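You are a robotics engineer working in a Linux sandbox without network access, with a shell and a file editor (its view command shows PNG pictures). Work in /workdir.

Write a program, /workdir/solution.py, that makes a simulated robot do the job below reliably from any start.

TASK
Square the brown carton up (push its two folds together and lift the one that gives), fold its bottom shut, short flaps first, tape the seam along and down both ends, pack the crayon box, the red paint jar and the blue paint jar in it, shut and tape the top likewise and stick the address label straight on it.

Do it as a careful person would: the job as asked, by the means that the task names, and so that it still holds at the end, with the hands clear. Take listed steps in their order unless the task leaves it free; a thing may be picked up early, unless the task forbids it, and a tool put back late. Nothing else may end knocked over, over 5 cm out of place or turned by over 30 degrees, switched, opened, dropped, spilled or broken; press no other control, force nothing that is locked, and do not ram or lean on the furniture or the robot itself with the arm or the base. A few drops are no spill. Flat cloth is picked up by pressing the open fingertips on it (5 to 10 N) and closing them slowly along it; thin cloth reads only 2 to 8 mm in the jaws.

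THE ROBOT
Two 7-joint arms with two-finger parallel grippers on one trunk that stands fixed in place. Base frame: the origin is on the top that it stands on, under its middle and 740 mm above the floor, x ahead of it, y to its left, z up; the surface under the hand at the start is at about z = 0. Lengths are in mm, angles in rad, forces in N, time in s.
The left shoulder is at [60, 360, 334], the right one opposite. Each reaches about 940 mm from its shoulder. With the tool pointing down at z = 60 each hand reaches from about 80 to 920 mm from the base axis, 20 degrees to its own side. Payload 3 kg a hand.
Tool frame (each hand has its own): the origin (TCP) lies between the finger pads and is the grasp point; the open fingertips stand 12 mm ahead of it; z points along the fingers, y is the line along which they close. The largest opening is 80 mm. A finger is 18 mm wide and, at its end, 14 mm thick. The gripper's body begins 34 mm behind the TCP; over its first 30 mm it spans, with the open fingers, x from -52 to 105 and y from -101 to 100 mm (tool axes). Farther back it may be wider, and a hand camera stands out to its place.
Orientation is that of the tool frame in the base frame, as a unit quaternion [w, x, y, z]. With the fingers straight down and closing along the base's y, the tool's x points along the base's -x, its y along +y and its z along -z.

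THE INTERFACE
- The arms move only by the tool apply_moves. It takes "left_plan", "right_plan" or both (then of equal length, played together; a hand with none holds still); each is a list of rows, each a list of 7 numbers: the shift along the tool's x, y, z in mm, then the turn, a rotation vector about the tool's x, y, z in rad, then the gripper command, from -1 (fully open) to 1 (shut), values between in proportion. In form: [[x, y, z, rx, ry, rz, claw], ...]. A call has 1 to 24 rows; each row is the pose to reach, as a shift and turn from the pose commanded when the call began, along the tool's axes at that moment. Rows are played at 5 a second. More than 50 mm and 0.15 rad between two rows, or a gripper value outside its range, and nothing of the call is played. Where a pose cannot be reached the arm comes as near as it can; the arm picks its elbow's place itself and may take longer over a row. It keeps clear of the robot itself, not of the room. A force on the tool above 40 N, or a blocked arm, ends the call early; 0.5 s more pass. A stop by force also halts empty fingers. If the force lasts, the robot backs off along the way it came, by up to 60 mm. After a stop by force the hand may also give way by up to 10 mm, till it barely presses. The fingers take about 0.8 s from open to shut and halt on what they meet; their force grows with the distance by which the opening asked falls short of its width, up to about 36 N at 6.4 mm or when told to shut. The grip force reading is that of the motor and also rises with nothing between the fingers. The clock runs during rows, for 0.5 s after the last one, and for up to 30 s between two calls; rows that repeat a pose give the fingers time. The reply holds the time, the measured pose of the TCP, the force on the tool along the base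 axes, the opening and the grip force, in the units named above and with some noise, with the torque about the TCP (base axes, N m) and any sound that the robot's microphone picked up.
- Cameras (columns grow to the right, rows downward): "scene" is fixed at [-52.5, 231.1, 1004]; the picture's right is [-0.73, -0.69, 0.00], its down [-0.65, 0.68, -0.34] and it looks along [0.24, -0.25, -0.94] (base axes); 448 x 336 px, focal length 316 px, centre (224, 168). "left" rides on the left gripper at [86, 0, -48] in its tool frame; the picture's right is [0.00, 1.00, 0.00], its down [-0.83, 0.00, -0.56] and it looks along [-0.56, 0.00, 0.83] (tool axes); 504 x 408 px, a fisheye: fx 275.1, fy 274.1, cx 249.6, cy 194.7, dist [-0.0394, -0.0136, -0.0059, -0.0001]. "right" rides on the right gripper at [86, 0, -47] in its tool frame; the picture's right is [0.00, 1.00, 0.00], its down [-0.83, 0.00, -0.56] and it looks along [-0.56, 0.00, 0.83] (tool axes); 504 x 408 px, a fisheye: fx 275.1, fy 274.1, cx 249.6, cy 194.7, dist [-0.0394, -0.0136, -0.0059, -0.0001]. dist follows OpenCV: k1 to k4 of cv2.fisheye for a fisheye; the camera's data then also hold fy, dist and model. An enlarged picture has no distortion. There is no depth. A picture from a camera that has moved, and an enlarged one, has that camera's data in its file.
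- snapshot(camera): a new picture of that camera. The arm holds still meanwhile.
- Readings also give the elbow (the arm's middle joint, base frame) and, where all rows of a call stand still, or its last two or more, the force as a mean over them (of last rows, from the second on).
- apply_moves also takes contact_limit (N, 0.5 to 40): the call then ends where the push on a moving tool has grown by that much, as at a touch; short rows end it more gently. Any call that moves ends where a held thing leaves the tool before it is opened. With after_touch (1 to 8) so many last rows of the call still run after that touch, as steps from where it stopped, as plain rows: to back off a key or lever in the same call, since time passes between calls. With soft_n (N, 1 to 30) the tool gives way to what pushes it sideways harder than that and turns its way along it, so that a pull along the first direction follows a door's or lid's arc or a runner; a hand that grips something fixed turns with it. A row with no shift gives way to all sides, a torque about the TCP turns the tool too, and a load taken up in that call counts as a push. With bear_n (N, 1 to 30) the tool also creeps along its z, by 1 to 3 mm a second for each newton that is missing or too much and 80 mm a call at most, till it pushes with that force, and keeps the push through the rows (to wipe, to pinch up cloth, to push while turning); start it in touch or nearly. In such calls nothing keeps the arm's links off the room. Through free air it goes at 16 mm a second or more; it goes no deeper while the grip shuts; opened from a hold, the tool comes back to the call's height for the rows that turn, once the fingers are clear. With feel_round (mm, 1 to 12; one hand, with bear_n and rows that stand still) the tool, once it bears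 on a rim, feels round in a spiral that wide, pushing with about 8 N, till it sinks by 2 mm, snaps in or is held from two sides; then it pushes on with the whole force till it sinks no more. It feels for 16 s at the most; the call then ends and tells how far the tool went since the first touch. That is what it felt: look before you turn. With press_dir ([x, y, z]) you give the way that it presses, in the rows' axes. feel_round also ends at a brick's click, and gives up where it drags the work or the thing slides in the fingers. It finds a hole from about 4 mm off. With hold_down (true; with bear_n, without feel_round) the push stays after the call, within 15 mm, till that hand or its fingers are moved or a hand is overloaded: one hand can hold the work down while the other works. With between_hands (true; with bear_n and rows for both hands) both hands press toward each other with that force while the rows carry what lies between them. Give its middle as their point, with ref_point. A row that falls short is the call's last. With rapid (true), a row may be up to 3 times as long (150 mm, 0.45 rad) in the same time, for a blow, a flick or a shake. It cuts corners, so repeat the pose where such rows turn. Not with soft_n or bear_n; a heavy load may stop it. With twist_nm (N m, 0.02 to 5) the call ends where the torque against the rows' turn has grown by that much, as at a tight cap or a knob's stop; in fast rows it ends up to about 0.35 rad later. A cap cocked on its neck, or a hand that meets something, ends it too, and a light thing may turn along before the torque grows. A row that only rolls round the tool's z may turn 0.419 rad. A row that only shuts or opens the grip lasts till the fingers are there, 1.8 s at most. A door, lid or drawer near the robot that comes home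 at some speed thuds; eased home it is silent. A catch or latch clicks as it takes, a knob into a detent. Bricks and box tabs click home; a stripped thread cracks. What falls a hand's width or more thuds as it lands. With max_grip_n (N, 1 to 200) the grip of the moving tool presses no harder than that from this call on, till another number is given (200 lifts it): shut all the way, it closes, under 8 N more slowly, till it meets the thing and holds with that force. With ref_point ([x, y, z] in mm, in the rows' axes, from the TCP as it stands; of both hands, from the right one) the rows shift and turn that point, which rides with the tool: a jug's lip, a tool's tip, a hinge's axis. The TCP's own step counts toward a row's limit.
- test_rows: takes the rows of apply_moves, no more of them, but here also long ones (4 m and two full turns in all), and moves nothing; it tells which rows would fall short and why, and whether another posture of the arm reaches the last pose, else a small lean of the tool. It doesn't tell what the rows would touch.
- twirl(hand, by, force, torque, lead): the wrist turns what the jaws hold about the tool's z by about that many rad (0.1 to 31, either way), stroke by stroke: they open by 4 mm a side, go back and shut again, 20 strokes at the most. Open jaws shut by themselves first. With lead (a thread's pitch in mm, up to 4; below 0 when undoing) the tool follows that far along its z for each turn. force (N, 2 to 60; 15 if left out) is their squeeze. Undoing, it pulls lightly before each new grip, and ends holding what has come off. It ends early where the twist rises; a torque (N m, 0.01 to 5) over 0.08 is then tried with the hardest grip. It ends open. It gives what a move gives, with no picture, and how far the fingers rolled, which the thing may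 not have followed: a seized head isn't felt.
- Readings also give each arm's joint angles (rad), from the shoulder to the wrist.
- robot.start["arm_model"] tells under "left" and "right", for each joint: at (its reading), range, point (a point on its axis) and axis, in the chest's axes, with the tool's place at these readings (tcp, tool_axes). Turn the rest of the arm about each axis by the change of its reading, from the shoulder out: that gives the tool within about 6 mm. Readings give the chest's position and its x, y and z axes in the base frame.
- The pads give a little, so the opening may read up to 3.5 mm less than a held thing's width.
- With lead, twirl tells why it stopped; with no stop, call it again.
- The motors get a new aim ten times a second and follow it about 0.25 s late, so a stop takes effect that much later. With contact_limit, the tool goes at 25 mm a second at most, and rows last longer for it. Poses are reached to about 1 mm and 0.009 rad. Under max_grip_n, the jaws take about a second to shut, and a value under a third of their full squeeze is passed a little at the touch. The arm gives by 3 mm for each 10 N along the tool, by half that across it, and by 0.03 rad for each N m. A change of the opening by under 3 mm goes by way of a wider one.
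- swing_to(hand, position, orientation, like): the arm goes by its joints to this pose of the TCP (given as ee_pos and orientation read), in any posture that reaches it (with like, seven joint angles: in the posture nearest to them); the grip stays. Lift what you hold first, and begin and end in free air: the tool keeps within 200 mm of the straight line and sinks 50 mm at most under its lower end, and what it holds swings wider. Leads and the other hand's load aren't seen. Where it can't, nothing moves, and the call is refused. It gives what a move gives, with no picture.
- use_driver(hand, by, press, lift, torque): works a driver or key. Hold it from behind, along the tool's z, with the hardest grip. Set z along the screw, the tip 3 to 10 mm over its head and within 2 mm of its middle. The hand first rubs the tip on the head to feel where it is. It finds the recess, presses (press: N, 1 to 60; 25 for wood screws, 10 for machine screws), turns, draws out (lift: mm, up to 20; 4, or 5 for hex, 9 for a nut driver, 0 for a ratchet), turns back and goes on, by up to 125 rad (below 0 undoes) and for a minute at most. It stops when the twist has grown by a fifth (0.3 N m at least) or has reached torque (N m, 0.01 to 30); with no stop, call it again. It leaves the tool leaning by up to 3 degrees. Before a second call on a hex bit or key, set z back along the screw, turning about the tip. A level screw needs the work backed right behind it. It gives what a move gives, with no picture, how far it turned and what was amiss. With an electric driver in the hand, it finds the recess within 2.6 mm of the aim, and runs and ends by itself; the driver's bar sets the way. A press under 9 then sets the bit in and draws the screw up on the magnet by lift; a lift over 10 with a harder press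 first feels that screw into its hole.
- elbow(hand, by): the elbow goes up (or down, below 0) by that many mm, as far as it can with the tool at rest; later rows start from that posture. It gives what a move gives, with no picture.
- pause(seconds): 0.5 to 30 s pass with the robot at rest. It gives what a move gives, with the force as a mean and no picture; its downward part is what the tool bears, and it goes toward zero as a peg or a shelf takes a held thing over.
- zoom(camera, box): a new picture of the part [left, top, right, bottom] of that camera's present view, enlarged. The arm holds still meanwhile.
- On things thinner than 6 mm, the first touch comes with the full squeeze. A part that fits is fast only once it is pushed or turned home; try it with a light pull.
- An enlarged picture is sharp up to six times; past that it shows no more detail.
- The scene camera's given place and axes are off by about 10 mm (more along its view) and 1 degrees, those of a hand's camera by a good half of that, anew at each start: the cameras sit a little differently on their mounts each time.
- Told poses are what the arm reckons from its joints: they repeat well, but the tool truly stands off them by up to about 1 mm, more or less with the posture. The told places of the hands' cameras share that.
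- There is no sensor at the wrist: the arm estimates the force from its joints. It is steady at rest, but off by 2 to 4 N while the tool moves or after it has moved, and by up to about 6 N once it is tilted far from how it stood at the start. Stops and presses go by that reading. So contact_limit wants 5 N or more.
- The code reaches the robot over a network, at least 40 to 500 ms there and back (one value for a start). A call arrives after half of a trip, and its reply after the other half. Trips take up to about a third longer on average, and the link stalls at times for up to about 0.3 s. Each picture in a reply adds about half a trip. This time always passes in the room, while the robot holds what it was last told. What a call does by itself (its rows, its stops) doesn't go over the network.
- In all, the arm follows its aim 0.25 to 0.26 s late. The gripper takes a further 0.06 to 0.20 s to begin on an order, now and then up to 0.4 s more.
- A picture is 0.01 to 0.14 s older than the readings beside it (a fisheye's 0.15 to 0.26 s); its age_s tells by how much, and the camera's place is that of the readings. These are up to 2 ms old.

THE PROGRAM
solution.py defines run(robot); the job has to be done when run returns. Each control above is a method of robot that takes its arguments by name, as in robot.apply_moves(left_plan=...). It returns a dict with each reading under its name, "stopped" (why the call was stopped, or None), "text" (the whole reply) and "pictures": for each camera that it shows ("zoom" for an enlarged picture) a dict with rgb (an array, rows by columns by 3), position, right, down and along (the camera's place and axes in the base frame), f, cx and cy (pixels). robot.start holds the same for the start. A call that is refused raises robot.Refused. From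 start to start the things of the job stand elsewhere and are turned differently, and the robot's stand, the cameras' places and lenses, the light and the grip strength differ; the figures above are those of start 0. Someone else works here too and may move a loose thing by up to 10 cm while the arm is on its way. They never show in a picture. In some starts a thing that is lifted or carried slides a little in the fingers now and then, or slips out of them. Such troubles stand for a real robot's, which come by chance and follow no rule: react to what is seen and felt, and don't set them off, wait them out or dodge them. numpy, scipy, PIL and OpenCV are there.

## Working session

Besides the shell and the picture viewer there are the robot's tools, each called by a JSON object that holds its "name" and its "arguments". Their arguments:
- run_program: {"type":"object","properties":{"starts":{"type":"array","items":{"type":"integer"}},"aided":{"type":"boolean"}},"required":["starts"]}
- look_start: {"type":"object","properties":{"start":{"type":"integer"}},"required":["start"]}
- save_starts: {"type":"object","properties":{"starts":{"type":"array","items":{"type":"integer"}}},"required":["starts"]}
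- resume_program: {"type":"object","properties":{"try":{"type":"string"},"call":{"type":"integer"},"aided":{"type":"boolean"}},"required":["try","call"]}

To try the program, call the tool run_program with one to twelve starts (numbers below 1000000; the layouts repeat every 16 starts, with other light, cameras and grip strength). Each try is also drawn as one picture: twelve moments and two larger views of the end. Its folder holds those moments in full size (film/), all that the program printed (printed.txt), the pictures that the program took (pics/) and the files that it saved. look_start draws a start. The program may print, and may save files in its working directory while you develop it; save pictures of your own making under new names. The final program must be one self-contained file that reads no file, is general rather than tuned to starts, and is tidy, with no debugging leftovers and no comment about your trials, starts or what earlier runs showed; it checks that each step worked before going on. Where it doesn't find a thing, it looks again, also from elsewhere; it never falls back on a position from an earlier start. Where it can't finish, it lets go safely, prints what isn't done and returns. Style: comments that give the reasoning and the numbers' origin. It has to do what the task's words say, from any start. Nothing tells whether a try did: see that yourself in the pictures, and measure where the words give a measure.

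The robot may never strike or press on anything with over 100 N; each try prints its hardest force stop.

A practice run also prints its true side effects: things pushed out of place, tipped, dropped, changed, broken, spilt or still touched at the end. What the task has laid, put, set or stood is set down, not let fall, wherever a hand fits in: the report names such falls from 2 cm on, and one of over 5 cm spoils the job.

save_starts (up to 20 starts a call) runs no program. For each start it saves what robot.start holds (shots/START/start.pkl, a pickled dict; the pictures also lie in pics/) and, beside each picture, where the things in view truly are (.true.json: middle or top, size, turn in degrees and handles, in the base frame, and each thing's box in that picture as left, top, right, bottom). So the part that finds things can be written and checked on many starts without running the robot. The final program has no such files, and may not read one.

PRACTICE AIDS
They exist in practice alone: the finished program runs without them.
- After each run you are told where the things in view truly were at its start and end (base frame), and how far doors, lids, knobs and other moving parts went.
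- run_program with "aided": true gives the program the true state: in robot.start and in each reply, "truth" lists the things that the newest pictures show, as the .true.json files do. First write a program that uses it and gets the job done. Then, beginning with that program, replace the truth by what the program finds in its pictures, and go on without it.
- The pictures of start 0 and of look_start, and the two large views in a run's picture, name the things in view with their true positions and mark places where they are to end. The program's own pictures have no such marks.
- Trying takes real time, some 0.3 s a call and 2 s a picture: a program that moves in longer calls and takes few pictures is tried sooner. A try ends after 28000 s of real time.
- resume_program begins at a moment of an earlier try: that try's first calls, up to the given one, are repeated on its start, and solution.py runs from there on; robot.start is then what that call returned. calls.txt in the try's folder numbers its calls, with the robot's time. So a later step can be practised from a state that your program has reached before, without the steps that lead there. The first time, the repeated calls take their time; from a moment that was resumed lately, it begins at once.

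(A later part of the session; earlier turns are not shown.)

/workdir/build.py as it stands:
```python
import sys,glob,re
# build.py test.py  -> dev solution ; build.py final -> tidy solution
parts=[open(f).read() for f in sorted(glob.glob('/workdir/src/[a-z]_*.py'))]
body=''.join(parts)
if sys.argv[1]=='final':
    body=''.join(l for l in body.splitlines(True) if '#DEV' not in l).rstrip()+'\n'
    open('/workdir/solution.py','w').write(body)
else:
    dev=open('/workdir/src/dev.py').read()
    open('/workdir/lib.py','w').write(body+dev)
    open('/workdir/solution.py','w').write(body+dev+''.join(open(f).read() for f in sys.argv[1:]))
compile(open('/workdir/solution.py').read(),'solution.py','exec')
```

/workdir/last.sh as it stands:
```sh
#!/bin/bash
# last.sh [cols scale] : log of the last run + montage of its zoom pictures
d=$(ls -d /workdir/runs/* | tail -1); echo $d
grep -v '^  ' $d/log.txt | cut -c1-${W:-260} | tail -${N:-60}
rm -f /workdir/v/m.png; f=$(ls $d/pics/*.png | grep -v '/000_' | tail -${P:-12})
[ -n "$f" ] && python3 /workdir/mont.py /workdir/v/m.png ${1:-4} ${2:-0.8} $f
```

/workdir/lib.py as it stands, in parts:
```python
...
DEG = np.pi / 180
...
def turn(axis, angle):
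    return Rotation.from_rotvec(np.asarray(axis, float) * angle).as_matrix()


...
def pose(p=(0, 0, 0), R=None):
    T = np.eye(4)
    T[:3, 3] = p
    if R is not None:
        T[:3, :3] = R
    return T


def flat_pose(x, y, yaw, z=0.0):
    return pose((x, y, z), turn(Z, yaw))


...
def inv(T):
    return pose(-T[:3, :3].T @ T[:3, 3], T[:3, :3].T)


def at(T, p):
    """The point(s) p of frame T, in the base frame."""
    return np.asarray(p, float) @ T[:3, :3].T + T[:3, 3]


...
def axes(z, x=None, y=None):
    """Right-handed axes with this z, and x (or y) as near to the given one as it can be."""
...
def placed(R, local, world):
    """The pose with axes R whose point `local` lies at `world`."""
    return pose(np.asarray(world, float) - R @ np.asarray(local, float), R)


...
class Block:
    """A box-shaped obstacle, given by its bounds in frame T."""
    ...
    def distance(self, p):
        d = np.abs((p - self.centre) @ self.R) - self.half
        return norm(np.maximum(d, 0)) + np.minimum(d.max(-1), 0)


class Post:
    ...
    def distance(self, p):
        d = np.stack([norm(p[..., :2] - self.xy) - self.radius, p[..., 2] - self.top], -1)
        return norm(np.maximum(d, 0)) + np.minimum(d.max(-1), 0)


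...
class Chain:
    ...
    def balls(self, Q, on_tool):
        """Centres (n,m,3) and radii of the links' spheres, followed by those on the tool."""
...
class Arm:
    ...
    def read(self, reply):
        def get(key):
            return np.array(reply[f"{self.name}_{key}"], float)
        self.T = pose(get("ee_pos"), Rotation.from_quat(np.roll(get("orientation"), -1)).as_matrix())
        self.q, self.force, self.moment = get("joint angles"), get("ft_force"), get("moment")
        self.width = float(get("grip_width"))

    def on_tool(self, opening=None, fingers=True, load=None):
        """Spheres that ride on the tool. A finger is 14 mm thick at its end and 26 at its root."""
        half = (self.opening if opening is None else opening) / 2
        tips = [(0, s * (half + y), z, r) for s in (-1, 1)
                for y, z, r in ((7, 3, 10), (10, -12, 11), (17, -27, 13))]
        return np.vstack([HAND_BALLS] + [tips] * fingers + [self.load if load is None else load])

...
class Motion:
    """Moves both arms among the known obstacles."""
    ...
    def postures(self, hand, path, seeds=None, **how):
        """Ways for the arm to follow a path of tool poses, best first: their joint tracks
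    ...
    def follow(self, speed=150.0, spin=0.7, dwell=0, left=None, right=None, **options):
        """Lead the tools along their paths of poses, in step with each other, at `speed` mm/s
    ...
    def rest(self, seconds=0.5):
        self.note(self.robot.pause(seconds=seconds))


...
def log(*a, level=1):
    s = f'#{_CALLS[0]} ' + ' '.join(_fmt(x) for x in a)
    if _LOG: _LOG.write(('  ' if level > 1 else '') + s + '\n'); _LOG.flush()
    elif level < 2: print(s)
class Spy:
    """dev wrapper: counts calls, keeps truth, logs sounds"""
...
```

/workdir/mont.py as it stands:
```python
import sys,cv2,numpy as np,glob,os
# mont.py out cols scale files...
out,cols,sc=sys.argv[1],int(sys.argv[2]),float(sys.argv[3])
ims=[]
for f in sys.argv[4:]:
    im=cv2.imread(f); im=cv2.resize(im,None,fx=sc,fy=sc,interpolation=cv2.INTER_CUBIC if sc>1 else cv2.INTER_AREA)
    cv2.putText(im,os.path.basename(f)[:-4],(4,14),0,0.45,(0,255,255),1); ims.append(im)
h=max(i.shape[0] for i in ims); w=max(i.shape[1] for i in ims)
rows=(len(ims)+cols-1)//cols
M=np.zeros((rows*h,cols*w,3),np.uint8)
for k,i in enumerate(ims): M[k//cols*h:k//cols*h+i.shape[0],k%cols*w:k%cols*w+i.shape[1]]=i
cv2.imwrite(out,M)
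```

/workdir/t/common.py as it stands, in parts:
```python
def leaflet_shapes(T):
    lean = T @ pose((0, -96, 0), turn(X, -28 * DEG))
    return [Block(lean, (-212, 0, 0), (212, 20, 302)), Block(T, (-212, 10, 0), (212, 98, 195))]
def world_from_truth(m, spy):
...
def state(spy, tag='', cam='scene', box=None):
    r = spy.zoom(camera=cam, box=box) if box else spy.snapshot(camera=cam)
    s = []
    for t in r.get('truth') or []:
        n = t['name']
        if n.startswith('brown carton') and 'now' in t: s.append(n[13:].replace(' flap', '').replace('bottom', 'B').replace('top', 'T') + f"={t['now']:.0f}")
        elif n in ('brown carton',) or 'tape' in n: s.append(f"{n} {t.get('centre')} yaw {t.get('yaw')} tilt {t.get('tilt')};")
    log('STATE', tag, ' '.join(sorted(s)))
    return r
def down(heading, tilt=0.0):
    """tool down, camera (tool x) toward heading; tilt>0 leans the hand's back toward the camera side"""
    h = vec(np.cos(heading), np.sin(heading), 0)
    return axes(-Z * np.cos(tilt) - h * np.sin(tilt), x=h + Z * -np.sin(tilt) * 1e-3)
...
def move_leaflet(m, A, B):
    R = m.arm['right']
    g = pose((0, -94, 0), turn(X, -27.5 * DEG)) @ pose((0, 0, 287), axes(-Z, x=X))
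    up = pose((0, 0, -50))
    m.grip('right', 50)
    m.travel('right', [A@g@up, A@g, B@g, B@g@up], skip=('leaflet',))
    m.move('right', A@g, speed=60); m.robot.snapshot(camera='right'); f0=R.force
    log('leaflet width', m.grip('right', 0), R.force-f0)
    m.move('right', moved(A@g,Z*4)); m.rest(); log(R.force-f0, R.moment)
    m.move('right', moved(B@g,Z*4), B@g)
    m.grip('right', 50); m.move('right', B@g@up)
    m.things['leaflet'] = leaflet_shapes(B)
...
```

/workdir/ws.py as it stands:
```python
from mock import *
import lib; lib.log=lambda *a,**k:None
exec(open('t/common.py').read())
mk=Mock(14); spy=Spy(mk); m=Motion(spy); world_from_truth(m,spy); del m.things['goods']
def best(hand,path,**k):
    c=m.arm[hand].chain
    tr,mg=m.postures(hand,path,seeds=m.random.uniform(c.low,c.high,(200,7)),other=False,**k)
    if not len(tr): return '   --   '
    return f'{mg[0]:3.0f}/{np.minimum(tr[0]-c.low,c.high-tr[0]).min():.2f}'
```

```bash
cd /workdir && cat > /tmp/a.py <<'E'
from ws import *
walls=m.things['wall']
for A in (flat_pose(510,-165,-90*DEG),flat_pose(526,-138,-82*DEG),flat_pose(526,-191,-97*DEG)):
  for sx in (1,-1):
    out=[]
    for lean in (-45,-30,-15,0,15,30,45):
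        B=flat_pose(490,-820,-90*DEG)
        g = pose((0, -94, 0), turn(X, -27.5 * DEG)) @ pose((0, 0, 287), turn(Y,lean*DEG)@axes(-Z, x=X*sx))
        up = pose((0, 0, -35))
        out.append(best('right',[A@g@up, A@g, B@g, B@g@up],skip=('leaflet',)))
    print(sx,out)
A=flat_pose(510,-165,-90*DEG)
g = pose((0, -94, 0), turn(X, -27.5 * DEG)) @ pose((0, 0, 287), axes(-Z, x=X))
tr,mg=m.postures('right',[A@g@up, A@g, B@g, B@g@up],skip=('leaflet',),other=False)
P,r=m.arm['right'].chain.balls(tr[0],m.arm['right'].on_tool())
for w in walls: print((w.distance(P)-r).min(), np.unravel_index((w.distance(P)-r).argmin(),P.shape[:2]))
print(tr[0][[0,-1]])
E
PYTHONPATH=. python3 /tmp/a.py; python3 mont.py v/m.png 4 0.9 runs/003_start0/pics/0{03,06,09,12,15,19}_right.png runs/003_start0/pics/02{2,4}_left.png runs/011_start14/pics/00[1-9]_right.png runs/011_start14/pics/01[0-9]_right.png
```

```text
Traceback (most recent call last):
  File "/tmp/a.py", line 1, in <module>
    from ws import *
  File "/workdir/ws.py", line 1, in <module>
    from mock import *
  File "/workdir/mock.py", line 3, in <module>
    import lib
  File "/workdir/lib.py", line 3, in <module>
    import cv2
ModuleNotFoundError: No module named 'cv2'
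[ WARN:0@0.121] global loadsave.cpp:275 findDecoder imread_('runs/011_start14/pics/00[1-9]_right.png'): can't open/read file: check file path/integrity
Traceback (most recent call last):
  File "/workdir/mont.py", line 6, in <module>
    im=cv2.imread(f); im=cv2.resize(im,None,fx=sc,fy=sc,interpolation=cv2.INTER_CUBIC if sc>1 else cv2.INTER_AREA)
                         ~~~~~~~~~~^^^^^^^^^^^^^^^^^^^^^^^^^^^^^^^^^^^^^^^^^^^^^^^^^^^^^^^^^^^^^^^^^^^^^^^^^^^^^^^
cv2.error: OpenCV(4.12.0) /io/opencv/modules/imgproc/src/resize.cpp:4208: error: (-215:Assertion failed) !ssize.empty() in function 'resize'
```

View /workdir/v/m.png

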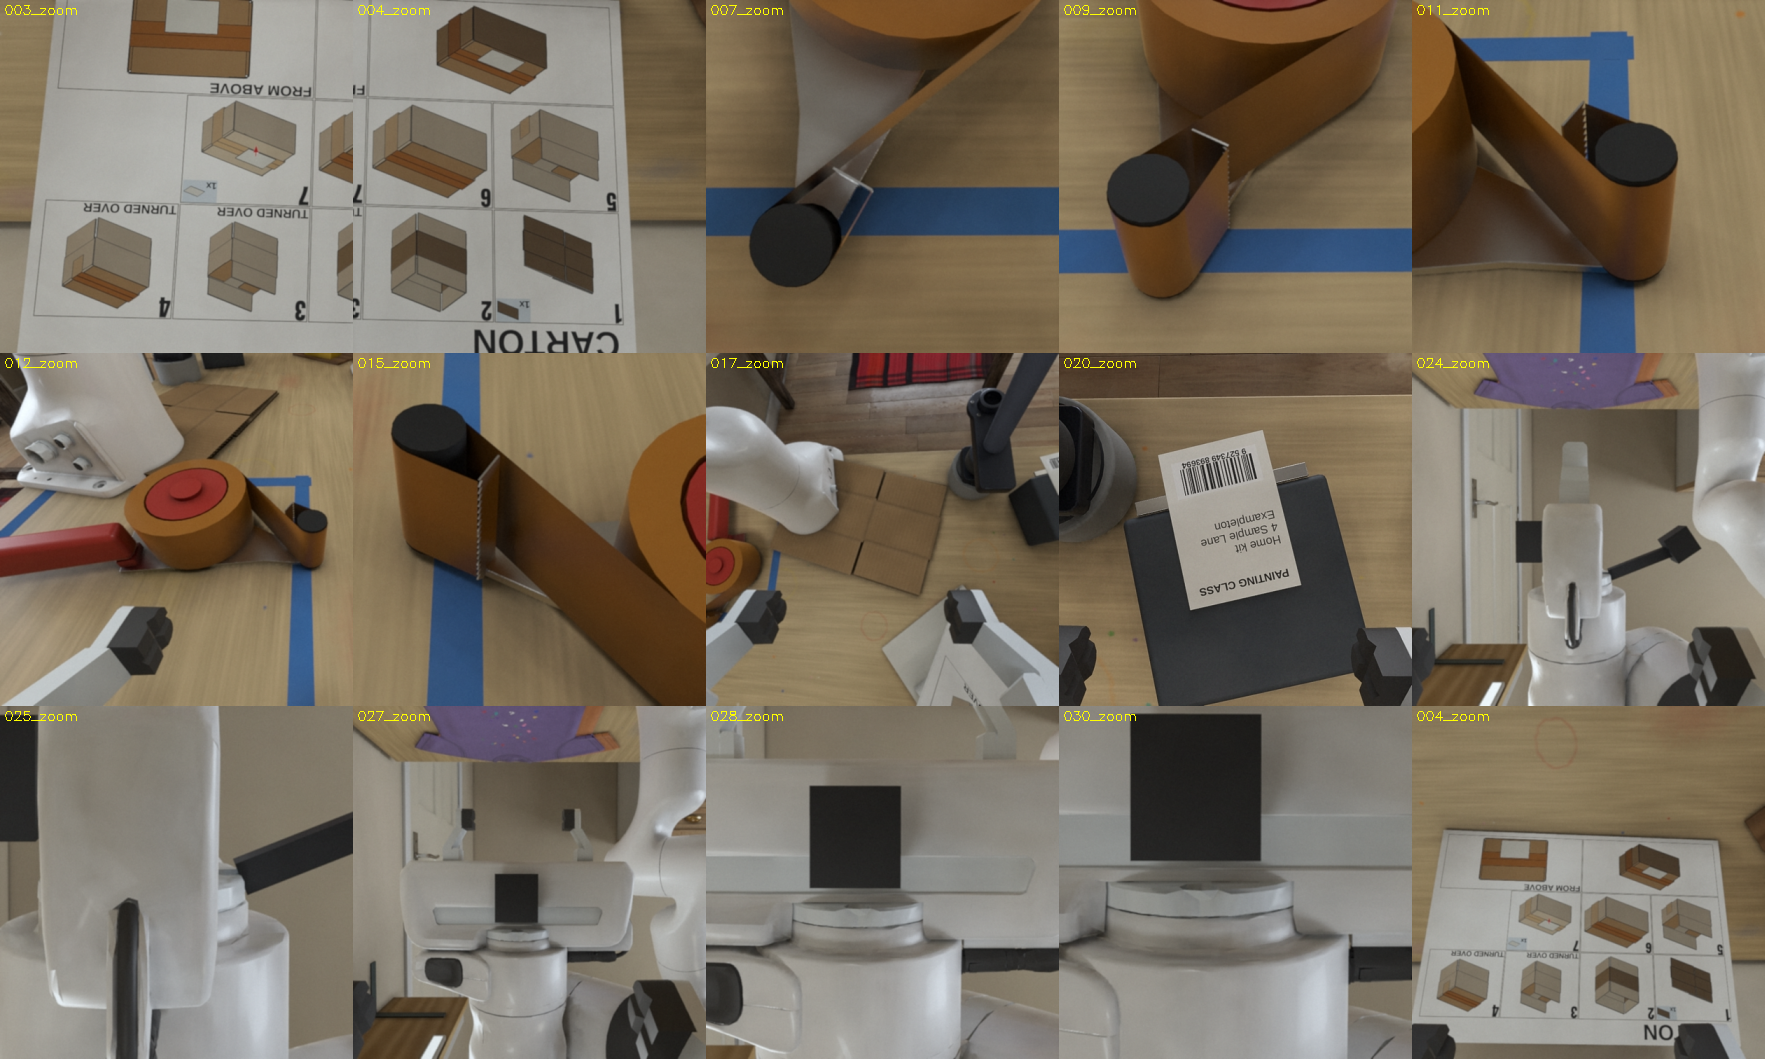

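```bash
cd /workdir && python3 - < /tmp/a.py
```

```text
1 [' 34/0.90', ' 14/0.96', '  1/1.01', ' -4/1.02', '   --   ', '   --   ', '   --   ']
-1 [' 34/0.58', ' 13/0.50', '  1/0.50', ' -4/0.48', '   --   ', '   --   ', '   --   ']
1 [' 39/0.88', ' 18/0.95', ' -4/1.02', '-18/1.02', '   --   ', '   --   ', '   --   ']
-1 [' 39/0.49', ' 18/0.48', ' -4/0.54', '-18/0.49', '   --   ', '   --   ', '   --   ']
1 [' -5/0.95', '-18/1.02', '-23/1.07', '-19/1.00', '   --   ', '   --   ', '   --   ']
-1 [' -5/0.53', '-18/0.50', '-23/0.52', '-19/0.50', '   --   ', '   --   ', '   --   ']
-3.784868614842594 (np.int64(0), np.int64(20))
142.00000000015223 (np.int64(24), np.int64(47))
56.358099221634816 (np.int64(0), np.int64(12))
[[ 0.08  0.31  0.27  1.75  0.08  1.55 -1.24]
 [-0.56  0.7  -0.17  1.14 -0.19  1.67 -2.26]]
```

```bash
cd /workdir && sed -i 's/pose((0, 0, 287), axes(-Z, x=X))/pose((0, 0, 287), turn(Y,-35*DEG)@axes(-Z, x=X))/; s/up = pose((0, 0, -50))/up = pose((0, 0, -45))/' t/common.py && python3 build.py t/common.py t/e4.py && python3 mock.py 14 | tail -30 | cut -c1-200
```

```text
#8 [0.00 0.00 0.00] [0.00 0.00 0.00]
#15 rows left t 19.0 [156.0 -125.0 12.0] err [-0.00 0.01 -0.00] 0.00 F [0.00 0.00 0.00] w 80.0 q [1.26 0.52 0.09 2.36 -0.17 0.27 -1.64] touch
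#17 None [525.0 -95.0 12.0] [0.00 0.00 0.00]
#20 STATE dragged 
#21 travel left [480.0 -14.6 53.4] margins [2.77 2.77 2.77]
#28 touch F 0.00 [0.00 0.00 0.00] [0.00 0.00 0.00] [-100.0 -0.02 3.00] [240.0 -0.02 6.00]
#29 (2 2 None) F 0.00 [0.00 0.00 0.00] [0.00 0.00 0.00] [-98.1 -0.00 2.99] [238.0 -0.00 5.89]
#30 (7 2 None) F 0.00 [0.00 0.00 0.00] [0.00 0.00 0.00] [-98.5 0.00 2.99] [237.3 -0.02 18.0]
#31 (7 8 None) F 0.00 [0.00 0.00 0.00] [0.00 0.00 0.00] [-92.5 -0.00 2.99] [231.3 -0.00 18.1]
#32 STATE 7 
#33 (12 8 None) F 0.00 [0.00 0.00 0.00] [0.00 0.00 0.00] [-92.8 0.00 2.99] [229.6 -0.00 30.2]
#34 STATE 12 
#35 (20 7 None) F 0.00 [0.00 0.00 0.00] [0.00 0.00 0.00] [-94.4 -0.00 2.99] [225.6 -0.00 49.1]
#36 STATE 20 
#37 (40 5 None) F 0.00 [0.00 0.00 0.00] [0.00 0.00 0.00] [-97.6 -0.00 2.99] [204.2 -0.00 91.7]
#38 STATE 40 
#39 (60 4 None) F 0.00 [0.00 0.00 0.00] [0.00 0.00 0.00] [-99.5 -0.00 8.59] [168.6 -0.00 123.7]
#40 STATE 60 
#41 (80 4 None) F 0.00 [0.00 0.00 0.00] [0.00 0.00 0.00] [-99.9 -0.00 15.8] [123.3 -0.00 141.4]
#42 STATE 80 
#43 (72 None) F 0.00 [0.00 0.00 0.00] [0.00 0.00 0.00] [-99.9 -0.00 15.8] [146.1 -0.00 136.2]
#44 STATE 72 
#45 (64 None) F 0.00 [0.00 0.00 0.00] [0.00 0.00 0.00] [-99.9 -0.00 15.8] [164.1 -0.00 128.5]
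#46 STATE 64 
#47 (56 None) F 0.00 [0.00 0.00 0.00] [0.00 0.00 0.00] [-99.9 -0.00 15.8] [180.8 -0.00 118.4]
#48 STATE 56 
#49 (45 None) F 0.00 [0.00 0.00 0.00] [0.00 0.00 0.00] [-99.9 -0.00 15.8] [201.1 -0.00 100.9]
#50 STATE 45 
#52 STATE later 
mock ok 63.20000000000001 s 52 calls
```

{"name": "run_program", "arguments": {"starts": [14], "aided": true}}

```text
start 14: the program ran to its end; ended at 84 s after 53 calls; force stops 0; side effects: none; picture: runs/013_start14/film.png
truly, at the start (base frame, mm): crayon box middle [337.0, 247.0, 17.0], turned -176.0 degrees; brown carton inside top [68.0, -165.0, 74.0], turned -90.0 degrees; paint jar middle [384.0, 161.0, 26.0], turned -179.0 degrees; paint jar middle [294.0, 159.0, 26.0], turned -179.0 degrees; address label middle [22.0, 165.0, 75.0], turned -90.0 degrees; carton leaflet middle [510.0, -165.0, 133.0], turned -90.0 degrees; goods board middle [338.0, 205.0, 3.0], turned -179.0 degrees; purple painting shirt middle [370.0, 541.0, 6.0], its own corners (two of the hem, then the upper outer ends) [[203.0, 310.0, 8.0], [536.0, 310.0, 3.0], [622.0, 655.0, 3.0], [118.0, 655.0, 8.0]], the middle of its top edge [370.0, 744.0, 6.0], 100% lying open; orange painting shirt middle [330.0, 541.0, 2.0], its own corners (two of the hem, then the upper outer ends) [[163.0, 310.0, 2.0], [497.0, 310.0, 2.0], [582.0, 656.0, 2.0], [78.0, 656.0, 3.0]], the middle of its top edge [330.0, 744.0, 2.0], 100% lying open
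truly, at the end (base frame, mm): crayon box middle [337.0, 247.0, 17.0], turned -176.0 degrees; brown carton inside top [435.0, -141.0, 74.0], turned -91.0 degrees; paint jar middle [384.0, 161.0, 26.0], turned -179.0 degrees; paint jar middle [294.0, 159.0, 26.0], turned -179.0 degrees; address label middle [22.0, 165.0, 75.0], turned -90.0 degrees; brown carton left wall middle [478.0, -112.0, 8.0], turned to 2.0 degrees (shut 90.0, open 0.0); brown carton back wall middle [475.0, -282.0, 11.0], turned to 178.0 degrees (shut 90.0, open 0.0); brown carton left top flap middle [558.0, -113.0, 8.0], turned to 0.3 degrees (shut 90.0, open 0.0); brown carton left bottom flap middle [398.0, -111.0, 8.0], turned to 0.0 degrees (shut 90.0, open 0.0); brown carton back top flap middle [559.0, -283.0, 11.0], turned to 0.0 degrees (shut 90.0, open 0.0); brown carton back bottom flap middle [391.0, -281.0, 11.0], turned to 0.0 degrees (shut 90.0, open 0.0); brown carton front top flap middle [561.0, -143.0, 2.0], turned to 0.1 degrees (shut 90.0, open 0.0); brown carton front bottom flap middle [393.0, -141.0, 2.0], turned to 0.0 degrees (shut 90.0, open 0.0); goods board middle [338.0, 205.0, 3.0], turned -179.0 degrees; red tape gun middle [170.0, -515.0, 29.0], turned 10.0 degrees
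truly, parts that move: brown carton front top flap turns from 90 (shut) to 0 (open) degrees: 0 at the start, 0 to 0.1 on the way, 0.1 at the end; brown carton left top flap turns from 90 (shut) to 0 (open) degrees: 0 at the start, 0 to 0.3 on the way, 0.3 at the end; brown carton left wall turns from 90 (shut) to 0 (open) degrees: 2 at the start, 2 to 2 on the way, 2 at the end; brown carton left bottom flap turns from 90 (shut) to 0 (open) degrees: 0 at the start, 0 to 0 on the way, 0 at the end; brown carton front bottom flap turns from 90 (shut) to 0 (open) degrees: 0 at the start, 0 to 0 on the way, 0 at the end; brown carton back top flap turns from 90 (shut) to 0 (open) degrees: 0 at the start, 0 to 0 on the way, 0 at the end; brown carton back wall turns from 90 (shut) to 0 (open) degrees: 178 at the start, 178 to 178 on the way, 178 at the end; brown carton right top flap turns from 90 (shut) to 0 (open) degrees: -0 at the start, -0 to -0 on the way, 0 at the end
```

```bash
cd /workdir && W=330 ./last.sh 4 0.8 | sed 's/ [a-z]* [BT]=-\?0//g'
```

```text
/workdir/runs/013_start14
#6 leaflet width 3.10 [1.00 -5.30 -2.90]
#8 [-1.60 -6.30 -10.5] [0.45 0.59 -0.17]
#15 rows left t 26.1 [156.0 -124.8 23.6] err [0.00 0.20 11.6] 0.00 F [0.60 -0.30 -0.30] w 80.1 q [1.23 0.48 0.12 2.37 -0.20 0.29 -1.62] stopped in row 5 (left hand): touch
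#17 None [524.2 -97.0 22.4] [-5.30 -1.40 10.9]
#20 STATE dragged back wall=178 brown carton [478.0, -135.0, 2.0] yaw -91.0 tilt 0; left wall=2
#21 travel left [480.1 -14.6 53.4] margins [2.77 2.77 2.77]
#29 touch F 0.00 [-0.10 0.80 -0.30] [1.30 -0.20 2.10] [-100.1 0.15 2.45] [240.0 0.51 5.98]
#30 (2 2 None) F 2.20 [-0.10 3.40 0.60] [0.70 -2.00 3.20] [-99.4 0.07 2.73] [239.4 0.01 5.85]
#31 (7 2 None) F -0.65 [0.50 0.20 0.20] [-0.90 0.50 2.10] [-98.5 -0.22 2.75] [237.5 0.35 18.6]
#32 (7 8 None) F -0.50 [-0.40 -0.10 -1.00] [0.20 -0.10 3.30] [-92.5 0.20 2.56] [231.7 0.24 18.1]
#33 STATE 7 back wall=178 left wall=2 red tape gun [170.0, -515.0, 29.0] yaw 10.0 tilt 0;
#34 (12 8 None) F -0.55 [-0.20 -0.30 -1.00] [-2.00 -0.20 1.20] [-92.4 0.19 2.65] [229.8 0.12 30.4]
#35 STATE 12 back wall=178 left wall=2 red tape gun [170.0, -515.0, 29.0] yaw 10.0 tilt 0;
#36 (20 7 None) F -1.00 [-0.40 -1.00 -1.20] [-0.20 0.00 2.90] [-94.2 -0.03 3.46] [225.8 0.15 48.9]
#37 STATE 20 back wall=178 left wall=2 red tape gun [170.0, -515.0, 29.0] yaw 10.0 tilt 0;
#38 (40 5 None) F -1.65 [0.30 -0.80 -0.90] [0.00 1.50 1.40] [-97.0 0.01 2.85] [204.1 0.21 92.3]
#39 STATE 40 back wall=178 left wall=2 red tape gun [170.0, -515.0, 29.0] yaw 10.0 tilt 0;
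#40 (60 4 None) F -0.50 [-0.70 -0.60 -1.00] [0.20 -0.60 0.40] [-99.4 -0.23 8.37] [168.3 0.08 124.3]
#41 STATE 60 back wall=178 left wall=2 red tape gun [170.0, -515.0, 29.0] yaw 10.0 tilt 0;
#42 (80 4 None) F 0.35 [-0.10 -0.70 -2.70] [0.90 -2.40 1.70] [-99.9 -0.11 16.3] [123.4 0.70 141.9]
#43 STATE 80 back wall=178 left wall=2 red tape gun [170.0, -515.0, 29.0] yaw 10.0 tilt 0;
#44 (72 None) F -2.40 [-0.50 -0.90 -2.70] [-0.30 2.90 2.50] [-100.0 0.23 16.3] [145.9 0.61 136.2]
#45 STATE 72 back wall=178 left wall=2 red tape gun [170.0, -515.0, 29.0] yaw 10.0 tilt 0;
#46 (64 None) F -1.85 [-0.30 -1.00 -2.70] [-0.50 1.70 2.00] [-100.0 0.23 16.3] [164.6 0.02 128.7]
#47 STATE 64 back wall=178 left wall=2 red tape gun [170.0, -515.0, 29.0] yaw 10.0 tilt 0;
#48 (56 None) F -0.80 [-0.10 -0.80 -2.50] [0.20 -0.20 3.00] [-100.0 0.13 16.3] [181.6 0.11 118.4]
#49 STATE 56 back wall=178 left wall=2 red tape gun [170.0, -515.0, 29.0] yaw 10.0 tilt 0;
#50 (45 None) F -1.45 [0.00 -0.40 -2.50] [-0.80 1.50 2.40] [-100.0 0.13 16.3] [201.6 0.16 100.7]
#51 STATE 45 back wall=178 left wall=2 red tape gun [170.0, -515.0, 29.0] yaw 10.0 tilt 0;
#53 STATE later back wall=178 left wall=2 red tape gun [170.0, -515.0, 29.0] yaw 10.0 tilt 0;
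```

View /workdir/v/m.png

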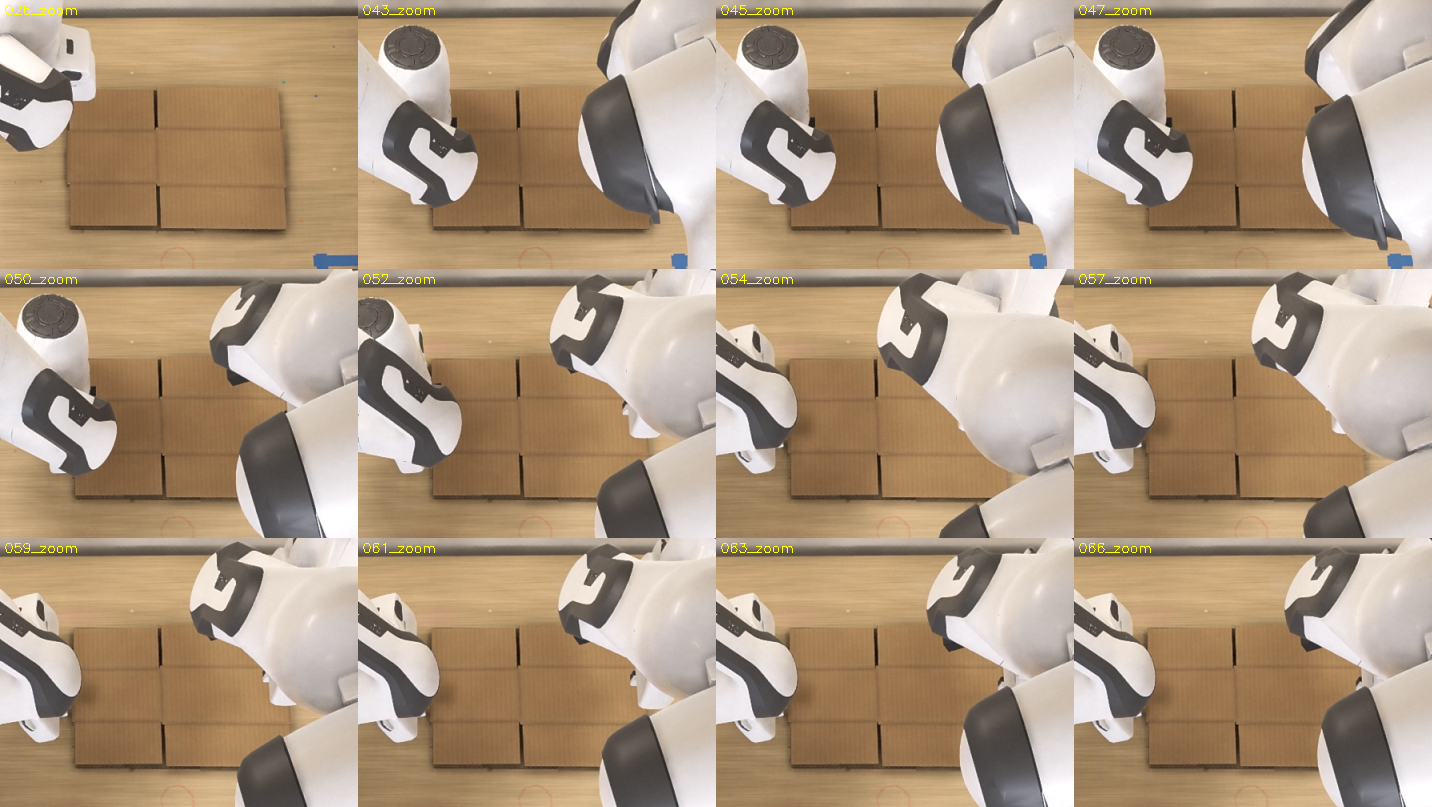

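```bash
cd /workdir && python3 - <<'E'
s=open('t/common.py').read()
s=s.replace("elif n in ('brown carton',) or 'tape' in n:","elif n in ('brown carton',) or ('tape' in n and ('gun' not in n or t['centre'][2]>32)):")
s+='''
def begin(robot):
    spy = Spy(robot); m = Motion(spy); world_from_truth(m, spy)
    m.things['leaflet'] = leaflet_shapes(flat_pose(510,-820,-90*DEG))
    m.things['goods'] = [Block(flat_pose(338,205,0), (-85, -80, 0), (85, 80, 46))]
    return spy, m, m.arm['left'], m.arm['right']
box=[215,15,375,135]
'''
open('t/common.py','w').write(s)
E
cat > t/e5.py <<'E'
def run(robot):
    spy,m,L,R=begin(robot)
    G = flat_pose(478, -135, -91*DEG)
    def lp(x, h, tilt): return G @ placed(down(np.pi, tilt*DEG), (-9,0,12.4), (x,0,h+18*np.sin(tilt*DEG)))
    def rp(x, h, tilt): return G @ placed(down(np.pi, -tilt*DEG), (9,0,12.4), (x,0,h))
    L.aim=lp(-100,.8,7); R.aim=rp(240,6,10)
    f0=L.force[1]-R.force[1]
    def rep(tag): log(tag,'F',(L.force[1]-R.force[1]-f0)/2, L.force[2],R.force[2], at(inv(G)@L.T,(-9,0,12.4))[::2], at(inv(G)@R.T,(9,0,12.4))[::2])
    def at_angle(a,c):
        r=a*DEG; s=np.clip((a-45)/35,0,1)
        return lp(-100-4*np.sin(r)+c, 0.8+6*s, 7+23*s), rp(100+140*np.cos(r)+4*np.sin(r)-c, 4+140*np.sin(r)-4*np.cos(r)-1.5-min(a/8,3), 10-10*min(a/40,1))
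    a0,c0=2,0
    for a1,c1 in ((2,0),(2,6),(7,6),(7,10),(12,10),(20,8),(40,6),(60,5),(80,5)):
        ps=[at_angle(a,c) for a,c in zip(np.linspace(a0,a1,4)[1:],np.linspace(c0,c1,4)[1:])]; a0,c0=a1,c1
        st=m.follow(left=[p[0] for p in ps], right=[p[1] for p in ps], speed=50); rep((a1,c1,st))
        if a1>2: state(spy, a1, box=box)
    for a1 in (72,64,56,45):
        st=m.follow(right=[at_angle(a1,0)[1]], speed=50); rep((a1,st))
        state(spy, a1, box=box)
    m.rest(10); state(spy,'later',box=box)
E
python3 build.py t/common.py t/e5.py; sed -n 27,31p runs/013_start14/calls.txt | cut -c1-150
```

```text
27 50.6 s swing_to
28 52.1 s apply_moves
29 53.6 s apply_moves
30 54.9 s apply_moves
31 56.1 s apply_moves
```

{"name": "resume_program", "arguments": {"try": "013_start14", "call": 29, "aided": true}}

```text
start 14: the program ran to its end; ended at 86 s after 26 calls; force stops 1, the hardest at 40 N; side effects: none; picture: runs/014_start14/film.png
truly, at the start (base frame, mm): crayon box middle [337.0, 247.0, 17.0], turned -176.0 degrees; brown carton inside top [68.0, -165.0, 74.0], turned -90.0 degrees; paint jar middle [384.0, 161.0, 26.0], turned -179.0 degrees; paint jar middle [294.0, 159.0, 26.0], turned -179.0 degrees; address label middle [22.0, 165.0, 75.0], turned -90.0 degrees; carton leaflet middle [510.0, -165.0, 133.0], turned -90.0 degrees; goods board middle [338.0, 205.0, 3.0], turned -179.0 degrees; purple painting shirt middle [370.0, 541.0, 6.0], its own corners (two of the hem, then the upper outer ends) [[203.0, 310.0, 8.0], [536.0, 310.0, 3.0], [622.0, 655.0, 3.0], [118.0, 655.0, 8.0]], the middle of its top edge [370.0, 744.0, 6.0], 100% lying open; orange painting shirt middle [330.0, 541.0, 2.0], its own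 corners (two of the hem, then the upper outer ends) [[163.0, 310.0, 2.0], [497.0, 310.0, 2.0], [582.0, 656.0, 2.0], [78.0, 656.0, 3.0]], the middle of its top edge [330.0, 744.0, 2.0], 100% lying open
truly, at the end (base frame, mm): brown carton middle [477.0, -137.0, 2.0], turned -91.0 degrees; crayon box middle [337.0, 247.0, 17.0], turned -176.0 degrees; brown carton inside top [435.0, -136.0, 74.0], turned -91.0 degrees; paint jar middle [384.0, 161.0, 26.0], turned -179.0 degrees; paint jar middle [294.0, 159.0, 26.0], turned -179.0 degrees; address label middle [22.0, 165.0, 75.0], turned -90.0 degrees; brown carton left wall middle [478.0, -107.0, 8.0], turned to 2.0 degrees (shut 90.0, open 0.0); brown carton left top flap middle [558.0, -107.0, 8.0], turned to 0.3 degrees (shut 90.0, open 0.0); brown carton left bottom flap middle [398.0, -106.0, 8.0], turned to 0.1 degrees (shut 90.0, open 0.0); brown carton back wall middle [476.0, -277.0, 11.0], turned to 178.0 degrees (shut 90.0, open 0.0); brown carton front top flap middle [561.0, -138.0, 2.0], turned to 0.1 degrees (shut 90.0, open 0.0); brown carton front bottom flap middle [394.0, -136.0, 2.0], turned to 0.0 degrees (shut 90.0, open 0.0); brown carton back bottom flap middle [392.0, -276.0, 10.0], turned to 0.2 degrees (shut 90.0, open 0.0); brown carton back top flap middle [560.0, -277.0, 10.0], turned to 0.2 degrees (shut 90.0, open 0.0); goods board middle [338.0, 205.0, 3.0], turned -179.0 degrees; red tape gun middle [170.0, -515.0, 29.0], turned 10.0 degrees
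truly, parts that move: brown carton front top flap turns from 90 (shut) to 0 (open) degrees: 0 at the start, 0 to 0.1 on the way, 0.1 at the end; brown carton left top flap turns from 90 (shut) to 0 (open) degrees: 0 at the start, 0 to 0.3 on the way, 0.3 at the end; brown carton left wall turns from 90 (shut) to 0 (open) degrees: 2 at the start, 2 to 2 on the way, 2 at the end; brown carton left bottom flap turns from 90 (shut) to 0 (open) degrees: 0 at the start, 0 to 0.1 on the way, 0.1 at the end; brown carton front bottom flap turns from 90 (shut) to 0 (open) degrees: 0 at the start, 0 to 0 on the way, 0 at the end; brown carton back top flap turns from 90 (shut) to 0 (open) degrees: 0 at the start, 0 to 0.2 on the way, 0.2 at the end; brown carton back wall turns from 90 (shut) to 0 (open) degrees: 178 at the start, 178 to 178 on the way, 178 at the end; brown carton back bottom flap turns from 90 (shut) to 0 (open) degrees: 0 at the start, 0 to 0.2 on the way, 0.2 at the end
```

```bash
cd /workdir && sed -i 's/| cut -c1-/| sed "s\/ [a-z]* [BT]=-\\?0\/\/g" | cut -c1-/' last.sh && W=330 ./last.sh 6 0.6
```

```text
/workdir/runs/014_start14
#1 (2 0 None) F -0.55 0.20 4.00 [-99.9 2.95] [240.1 3.49]
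#2 (2 6 None) F 11.1 1.10 2.40 [-99.1 2.38] [239.1 3.81]
#3 (7 6 None) F 11.1 1.20 2.40 [-99.3 2.38] [238.7 14.8]
#4 STATE 7 back wall=178 left wall=2
#5 (7 10 None) F 20.3 2.30 2.70 [-99.1 2.32] [238.6 15.5]
#6 STATE 7 back wall=178 left wall=2
#7 (12 10 None) F 21.4 2.60 4.30 [-99.3 2.32] [237.7 26.7]
#8 STATE 12 back wall=178 left wall=2
#9 (20 8 None) F 19.8 1.60 3.00 [-101.4 2.14] [233.9 45.7]
#10 STATE 20 back wall=178 left wall=2
#11 rows left t 64.5 [481.4 -17.6 13.5] err [1.53 10.4 -0.70] 0.02 F [0.40 -0.40 -0.10] w 50.1 q [0.70 0.62 0.04 2.15 0.19 0.31 -1.05] stopped in row 6 (right hand): the force on the tool passed its limit at 40 N (the readings are from after the stop)
#11 rows right t 64.5 [474.6 -361.9 101.3] err [0.31 -14.1 2.47] 0.02 F [0.90 -0.30 0.60] w 49.8 q [1.39 0.45 -1.24 2.62 0.86 0.55 0.99] stopped in row 6 (right hand): the force on the tool passed its limit at 40 N (the readings are from after the stop)
#11 (40 6 stopped in row 6 (right hand): the force on the tool passed its limit at 40 N (the readings are from after the stop)) F -0.55 -0.10 0.60 [-107.2 2.07] [218.1 88.7]
#12 STATE 40 back wall=178 left wall=2
#13 (60 5 None) F 0.50 -2.00 2.10 [-98.1 7.95] [168.9 119.2]
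#14 STATE 60 back wall=178 left wall=2
#15 (80 5 None) F -0.25 -2.00 2.30 [-99.5 15.2] [124.8 136.5]
#16 STATE 80 back wall=178 brown carton [477.0, -137.0, 2.0] yaw -91.0 tilt 0; left wall=2
#17 (72 None) F -1.10 -2.00 1.20 [-99.5 15.3] [148.2 131.8]
#18 STATE 72 back wall=178 brown carton [477.0, -137.0, 2.0] yaw -91.0 tilt 0; left wall=2
#19 (64 None) F -0.95 -2.30 4.90 [-99.6 15.3] [165.3 123.7]
#20 STATE 64 back wall=178 brown carton [477.0, -137.0, 2.0] yaw -91.0 tilt 0; left wall=2
#21 (56 None) F -0.55 -2.20 4.00 [-99.6 15.3] [182.8 113.8]
#22 STATE 56 back wall=178 brown carton [477.0, -137.0, 2.0] yaw -91.0 tilt 0; left wall=2
#23 (45 None) F -1.30 -2.30 2.50 [-99.6 15.3] [202.2 95.6]
#24 STATE 45 back wall=178 brown carton [477.0, -137.0, 2.0] yaw -91.0 tilt 0; left wall=2
#26 STATE later back wall=178 brown carton [477.0, -137.0, 2.0] yaw -91.0 tilt 0; left wall=2
```

```bash
cd /workdir && for r in 009 010 011; do echo $r; grep -E 'TEST|STATE' runs/${r}_start14/log.txt | sed 's/ [a-z]* [BT]=-\?0//g; s/red tape.*//' | cut -c1-170; done; python3 - <<'E'
import cv2
a=cv2.imread('runs/004_start0/pics/025_zoom.png'); b=cv2.imread('runs/004_start0/pics/024_zoom.png'); c=cv2.imread('runs/004_start0/pics/027_zoom.png'); d=cv2.imread('runs/004_start0/pics/012_zoom.png')
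import numpy as np
ims=[cv2.resize(b[110:230,180:300],(480,480),interpolation=cv2.INTER_CUBIC),cv2.resize(c[130:230,110:210],(480,480),interpolation=cv2.INTER_CUBIC),cv2.resize(d[340:480,120:260],(480,480),interpolation=cv2.INTER_CUBIC)]
cv2.imwrite('v/m.png',np.hstack(ims))
E
```

```text
009
#10 STATE dragged back wall=178 brown carton [285.0, -120.0, 2.0] yaw -91.0 tilt 0; left wall=2
010
#20 STATE dragged back wall=178 brown carton [508.0, -166.0, 2.0] yaw -91.0 tilt 0; left wall=2
#34 TEST (3.50 6 9 15) (3.50 6.15 9.50 11.4 15.6 18.1) 2.44 22.3
#35 STATE  back wall=172 brown carton [509.0, -167.0, 2.0] yaw -91.0 tilt 0; left wall=8
#43 TEST (1.50 0 5 10) (1.85 5.80 8.15 11.4 16.1 19.6) 1.01 17.4
#44 STATE  back wall=178 left wall=2 
#52 TEST (3.50 6 4 -12) (1.90 5.95 9.25 13.0 15.5 19.7) 2.32 15.4
#53 STATE  back wall=173 brown carton [507.0, -166.0, 2.0] yaw -91.0 tilt 0; left wall=7
#61 TEST (3.50 6 7 15) (4.95 7.00 10.1 12.4 16.3 19.8) 2.34 20.1
#62 STATE  back wall=173 brown carton [508.0, -167.0, 2.0] yaw -91.0 tilt 0; left wall=7
#70 TEST (5 8 10.5 15) (-0.95 -0.35 0.45 0.45 0.60 -0.35) 4.26 21.9
#71 STATE  back wall=178 left wall=2 
#79 TEST (1.50 -8 4 -12) (-1.90 -1.30 -0.85 -1.15 0.15 -0.60) 0.77 15.2
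#80 STATE  back wall=178 left wall=2 
#88 TEST (1.50 0 9 20) (-1.85 -2.05 -2.45 -2.80 -3.10 -1.65) -0.00 19.7
#89 STATE  back wall=178 left wall=2 
#97 TEST (3.50 6 5 10) (-0.85 0.40 -0.15 0.15 0.75 0.70) 2.04 15.9
#98 STATE  back wall=178 left wall=2 
011
```

View /workdir/v/m.png

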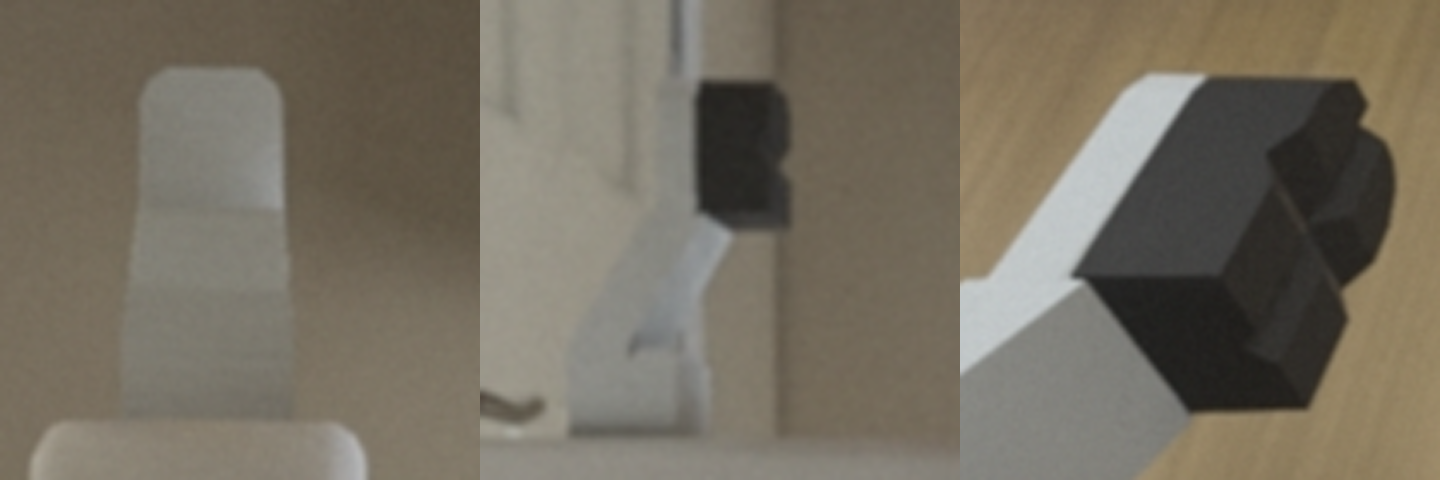

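```bash
cd /workdir && cat > t/e5.py <<'E'
def run(robot):
    spy,m,L,R=begin(robot)
    G = flat_pose(478, -135, -91*DEG)
    def lp(x, h, tilt): return G @ placed(down(np.pi, tilt*DEG), (-9,0,12.4), (x,0,h+18*np.sin(tilt*DEG)))
    def rp(x, h, tilt): return G @ placed(down(np.pi, -tilt*DEG), (9,0,4), (x,0,h))
    L.aim=lp(-100,.8,7)
    f0=L.force[1]-R.force[1]
    def rep(tag): log(tag,'F',(L.force[1]-R.force[1]-f0)/2, L.force[2],R.force[2], at(inv(G)@L.T,(-9,0,12.4))[::2], at(inv(G)@R.T,(9,0,4))[::2])
    def at_angle(a,c):
        r=a*DEG; s=np.clip((a-45)/35,0,1)
        return lp(-100-4*np.sin(r)+c, 0.8+6*s, 7+23*s), rp(100+140*np.cos(r)+3*np.sin(r)-c, 8+140*np.sin(r), -8)
    a0,c0=2,0
    for a1,c1 in ((2,0),(2,6),(7,6),(12,6),(20,6),(40,6),(60,5),(80,5)):
        ps=[at_angle(a,c) for a,c in zip(np.linspace(a0,a1,4)[1:],np.linspace(c0,c1,4)[1:])]; a0,c0=a1,c1
        st=m.follow(left=[p[0] for p in ps], right=[p[1] for p in ps], speed=50); rep((a1,c1,st))
        if a1>2: state(spy, a1, box=box)
        if st: return
    for a1 in (72,64,56,45):
        st=m.follow(right=[at_angle(a1,0)[1]], speed=50); rep((a1,st))
        state(spy, a1, box=box)
    m.rest(10); state(spy,'later',box=box)
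E
python3 build.py t/common.py t/e5.py
```

```text
(no output)
```

{"name": "resume_program", "arguments": {"try": "013_start14", "call": 29, "aided": true}}

```text
start 14: the program ran to its end; ended at 65 s after 12 calls; force stops 1, the hardest at 49 N; side effects: none; picture: runs/015_start14/film.png
truly, at the start (base frame, mm): crayon box middle [337.0, 247.0, 17.0], turned -176.0 degrees; brown carton inside top [68.0, -165.0, 74.0], turned -90.0 degrees; paint jar middle [384.0, 161.0, 26.0], turned -179.0 degrees; paint jar middle [294.0, 159.0, 26.0], turned -179.0 degrees; address label middle [22.0, 165.0, 75.0], turned -90.0 degrees; carton leaflet middle [510.0, -165.0, 133.0], turned -90.0 degrees; goods board middle [338.0, 205.0, 3.0], turned -179.0 degrees; purple painting shirt middle [370.0, 541.0, 6.0], its own corners (two of the hem, then the upper outer ends) [[203.0, 310.0, 8.0], [536.0, 310.0, 3.0], [622.0, 655.0, 3.0], [118.0, 655.0, 8.0]], the middle of its top edge [370.0, 744.0, 6.0], 100% lying open; orange painting shirt middle [330.0, 541.0, 2.0], its own corners (two of the hem, then the upper outer ends) [[163.0, 310.0, 2.0], [497.0, 310.0, 2.0], [582.0, 656.0, 2.0], [78.0, 656.0, 3.0]], the middle of its top edge [330.0, 744.0, 2.0], 100% lying open
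truly, at the end (base frame, mm): brown carton middle [476.0, -127.0, 2.0], turned -92.0 degrees; crayon box middle [337.0, 247.0, 17.0], turned -176.0 degrees; brown carton inside top [434.0, -126.0, 74.0], turned -92.0 degrees; paint jar middle [384.0, 161.0, 26.0], turned -179.0 degrees; paint jar middle [294.0, 159.0, 26.0], turned -179.0 degrees; address label middle [22.0, 165.0, 75.0], turned -90.0 degrees; brown carton left wall middle [477.0, -97.0, 8.0], turned to 2.0 degrees (shut 90.0, open 0.0); brown carton left top flap middle [557.0, -99.0, 8.0], turned to 0.3 degrees (shut 90.0, open 0.0); brown carton left bottom flap middle [397.0, -95.0, 8.0], turned to 0.0 degrees (shut 90.0, open 0.0); brown carton back wall middle [472.0, -267.0, 11.0], turned to 178.0 degrees (shut 90.0, open 0.0); brown carton front top flap middle [560.0, -130.0, 2.0], turned to 0.1 degrees (shut 90.0, open 0.0); brown carton front bottom flap middle [392.0, -125.0, 2.0], turned to -0.0 degrees (shut 90.0, open 0.0); brown carton back top flap middle [556.0, -269.0, 10.0], turned to 0.2 degrees (shut 90.0, open 0.0); brown carton back bottom flap middle [388.0, -265.0, 10.0], turned to 0.2 degrees (shut 90.0, open 0.0); goods board middle [338.0, 205.0, 3.0], turned -179.0 degrees; red tape gun middle [170.0, -515.0, 29.0], turned 10.0 degrees
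truly, parts that move: brown carton left wall turns from 90 (shut) to 0 (open) degrees: 2 at the start, 2 to 2 on the way, 2 at the end; brown carton back wall turns from 90 (shut) to 0 (open) degrees: 178 at the start, 178 to 178 on the way, 178 at the end; brown carton left bottom flap turns from 90 (shut) to 0 (open) degrees: 0 at the start, 0 to 0 on the way, 0 at the end; brown carton left top flap turns from 90 (shut) to 0 (open) degrees: 0.3 at the start, 0.2 to 0.3 on the way, 0.3 at the end; brown carton back top flap turns from 90 (shut) to 0 (open) degrees: 0 at the start, 0 to 0.2 on the way, 0.2 at the end; brown carton front bottom flap turns from 90 (shut) to 0 (open) degrees: 0 at the start, 0 to 0 on the way, -0 at the end; brown carton front top flap turns from 90 (shut) to 0 (open) degrees: 0.1 at the start, 0 to 0.1 on the way, 0.1 at the end; brown carton back bottom flap turns from 90 (shut) to 0 (open) degrees: 0 at the start, 0 to 0.2 on the way, 0.2 at the end
```

```bash
cd /workdir && W=230 ./last.sh 6 0.6
```

```text
/workdir/runs/015_start14
#1 (2 0 None) F -0.90 0.20 0.90 [-100.0 2.86] [239.6 13.1]
#2 (2 6 None) F 12.8 0.70 2.40 [-99.2 2.38] [238.9 13.2]
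#3 (7 6 None) F 11.6 0.80 2.50 [-99.4 2.48] [238.3 25.2]
#4 STATE 7 back wall=178 brown carton [476.0, -135.0, 5.0] yaw -91.0 tilt 2; left wall=2
#5 (12 6 None) F 12.8 0.80 2.30 [-99.7 2.48] [237.0 38.2]
#6 STATE 12 back wall=178 brown carton [476.0, -134.0, 9.0] yaw -91.0 tilt 4; left wall=2
#7 (20 6 None) F 16.1 0.50 4.80 [-101.6 2.27] [232.7 56.9]
#8 STATE 20 back wall=178 brown carton [477.0, -132.0, 15.0] yaw -91.0 tilt 7; left wall=2
#9 (40 6 None) F 30.2 4.90 11.0 [-107.8 1.95] [216.6 101.3]
#10 STATE 40 back wall=178 brown carton [478.0, -123.0, 28.0] yaw -91.0 tilt 15; left wall=2
#11 rows left t 64.8 [481.3 -17.1 13.3] err [1.37 7.24 -4.55] 0.20 F [-0.10 -0.70 0.30] w 50.1 q [0.70 0.62 0.03 2.15 0.19 0.31 -1.04] stopped in row 2 (right hand): the force on the tool passed its limit at 49 N (the readings are
#11 rows right t 64.8 [474.5 -357.0 110.2] err [-0.43 -46.1 -24.3] 0.03 F [-0.60 -0.50 1.00] w 49.8 q [1.55 0.61 -1.33 2.61 0.83 0.60 1.10] stopped in row 2 (right hand): the force on the tool passed its limit at 49 N (the reading
#11 (60 5 stopped in row 2 (right hand): the force on the tool passed its limit at 49 N (the readings are from after the stop)) F -0.60 0.30 1.00 [-107.8 1.85] [213.8 104.8]
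#12 STATE 60 back wall=178 brown carton [476.0, -127.0, 2.0] yaw -92.0 tilt 0; left wall=2
```

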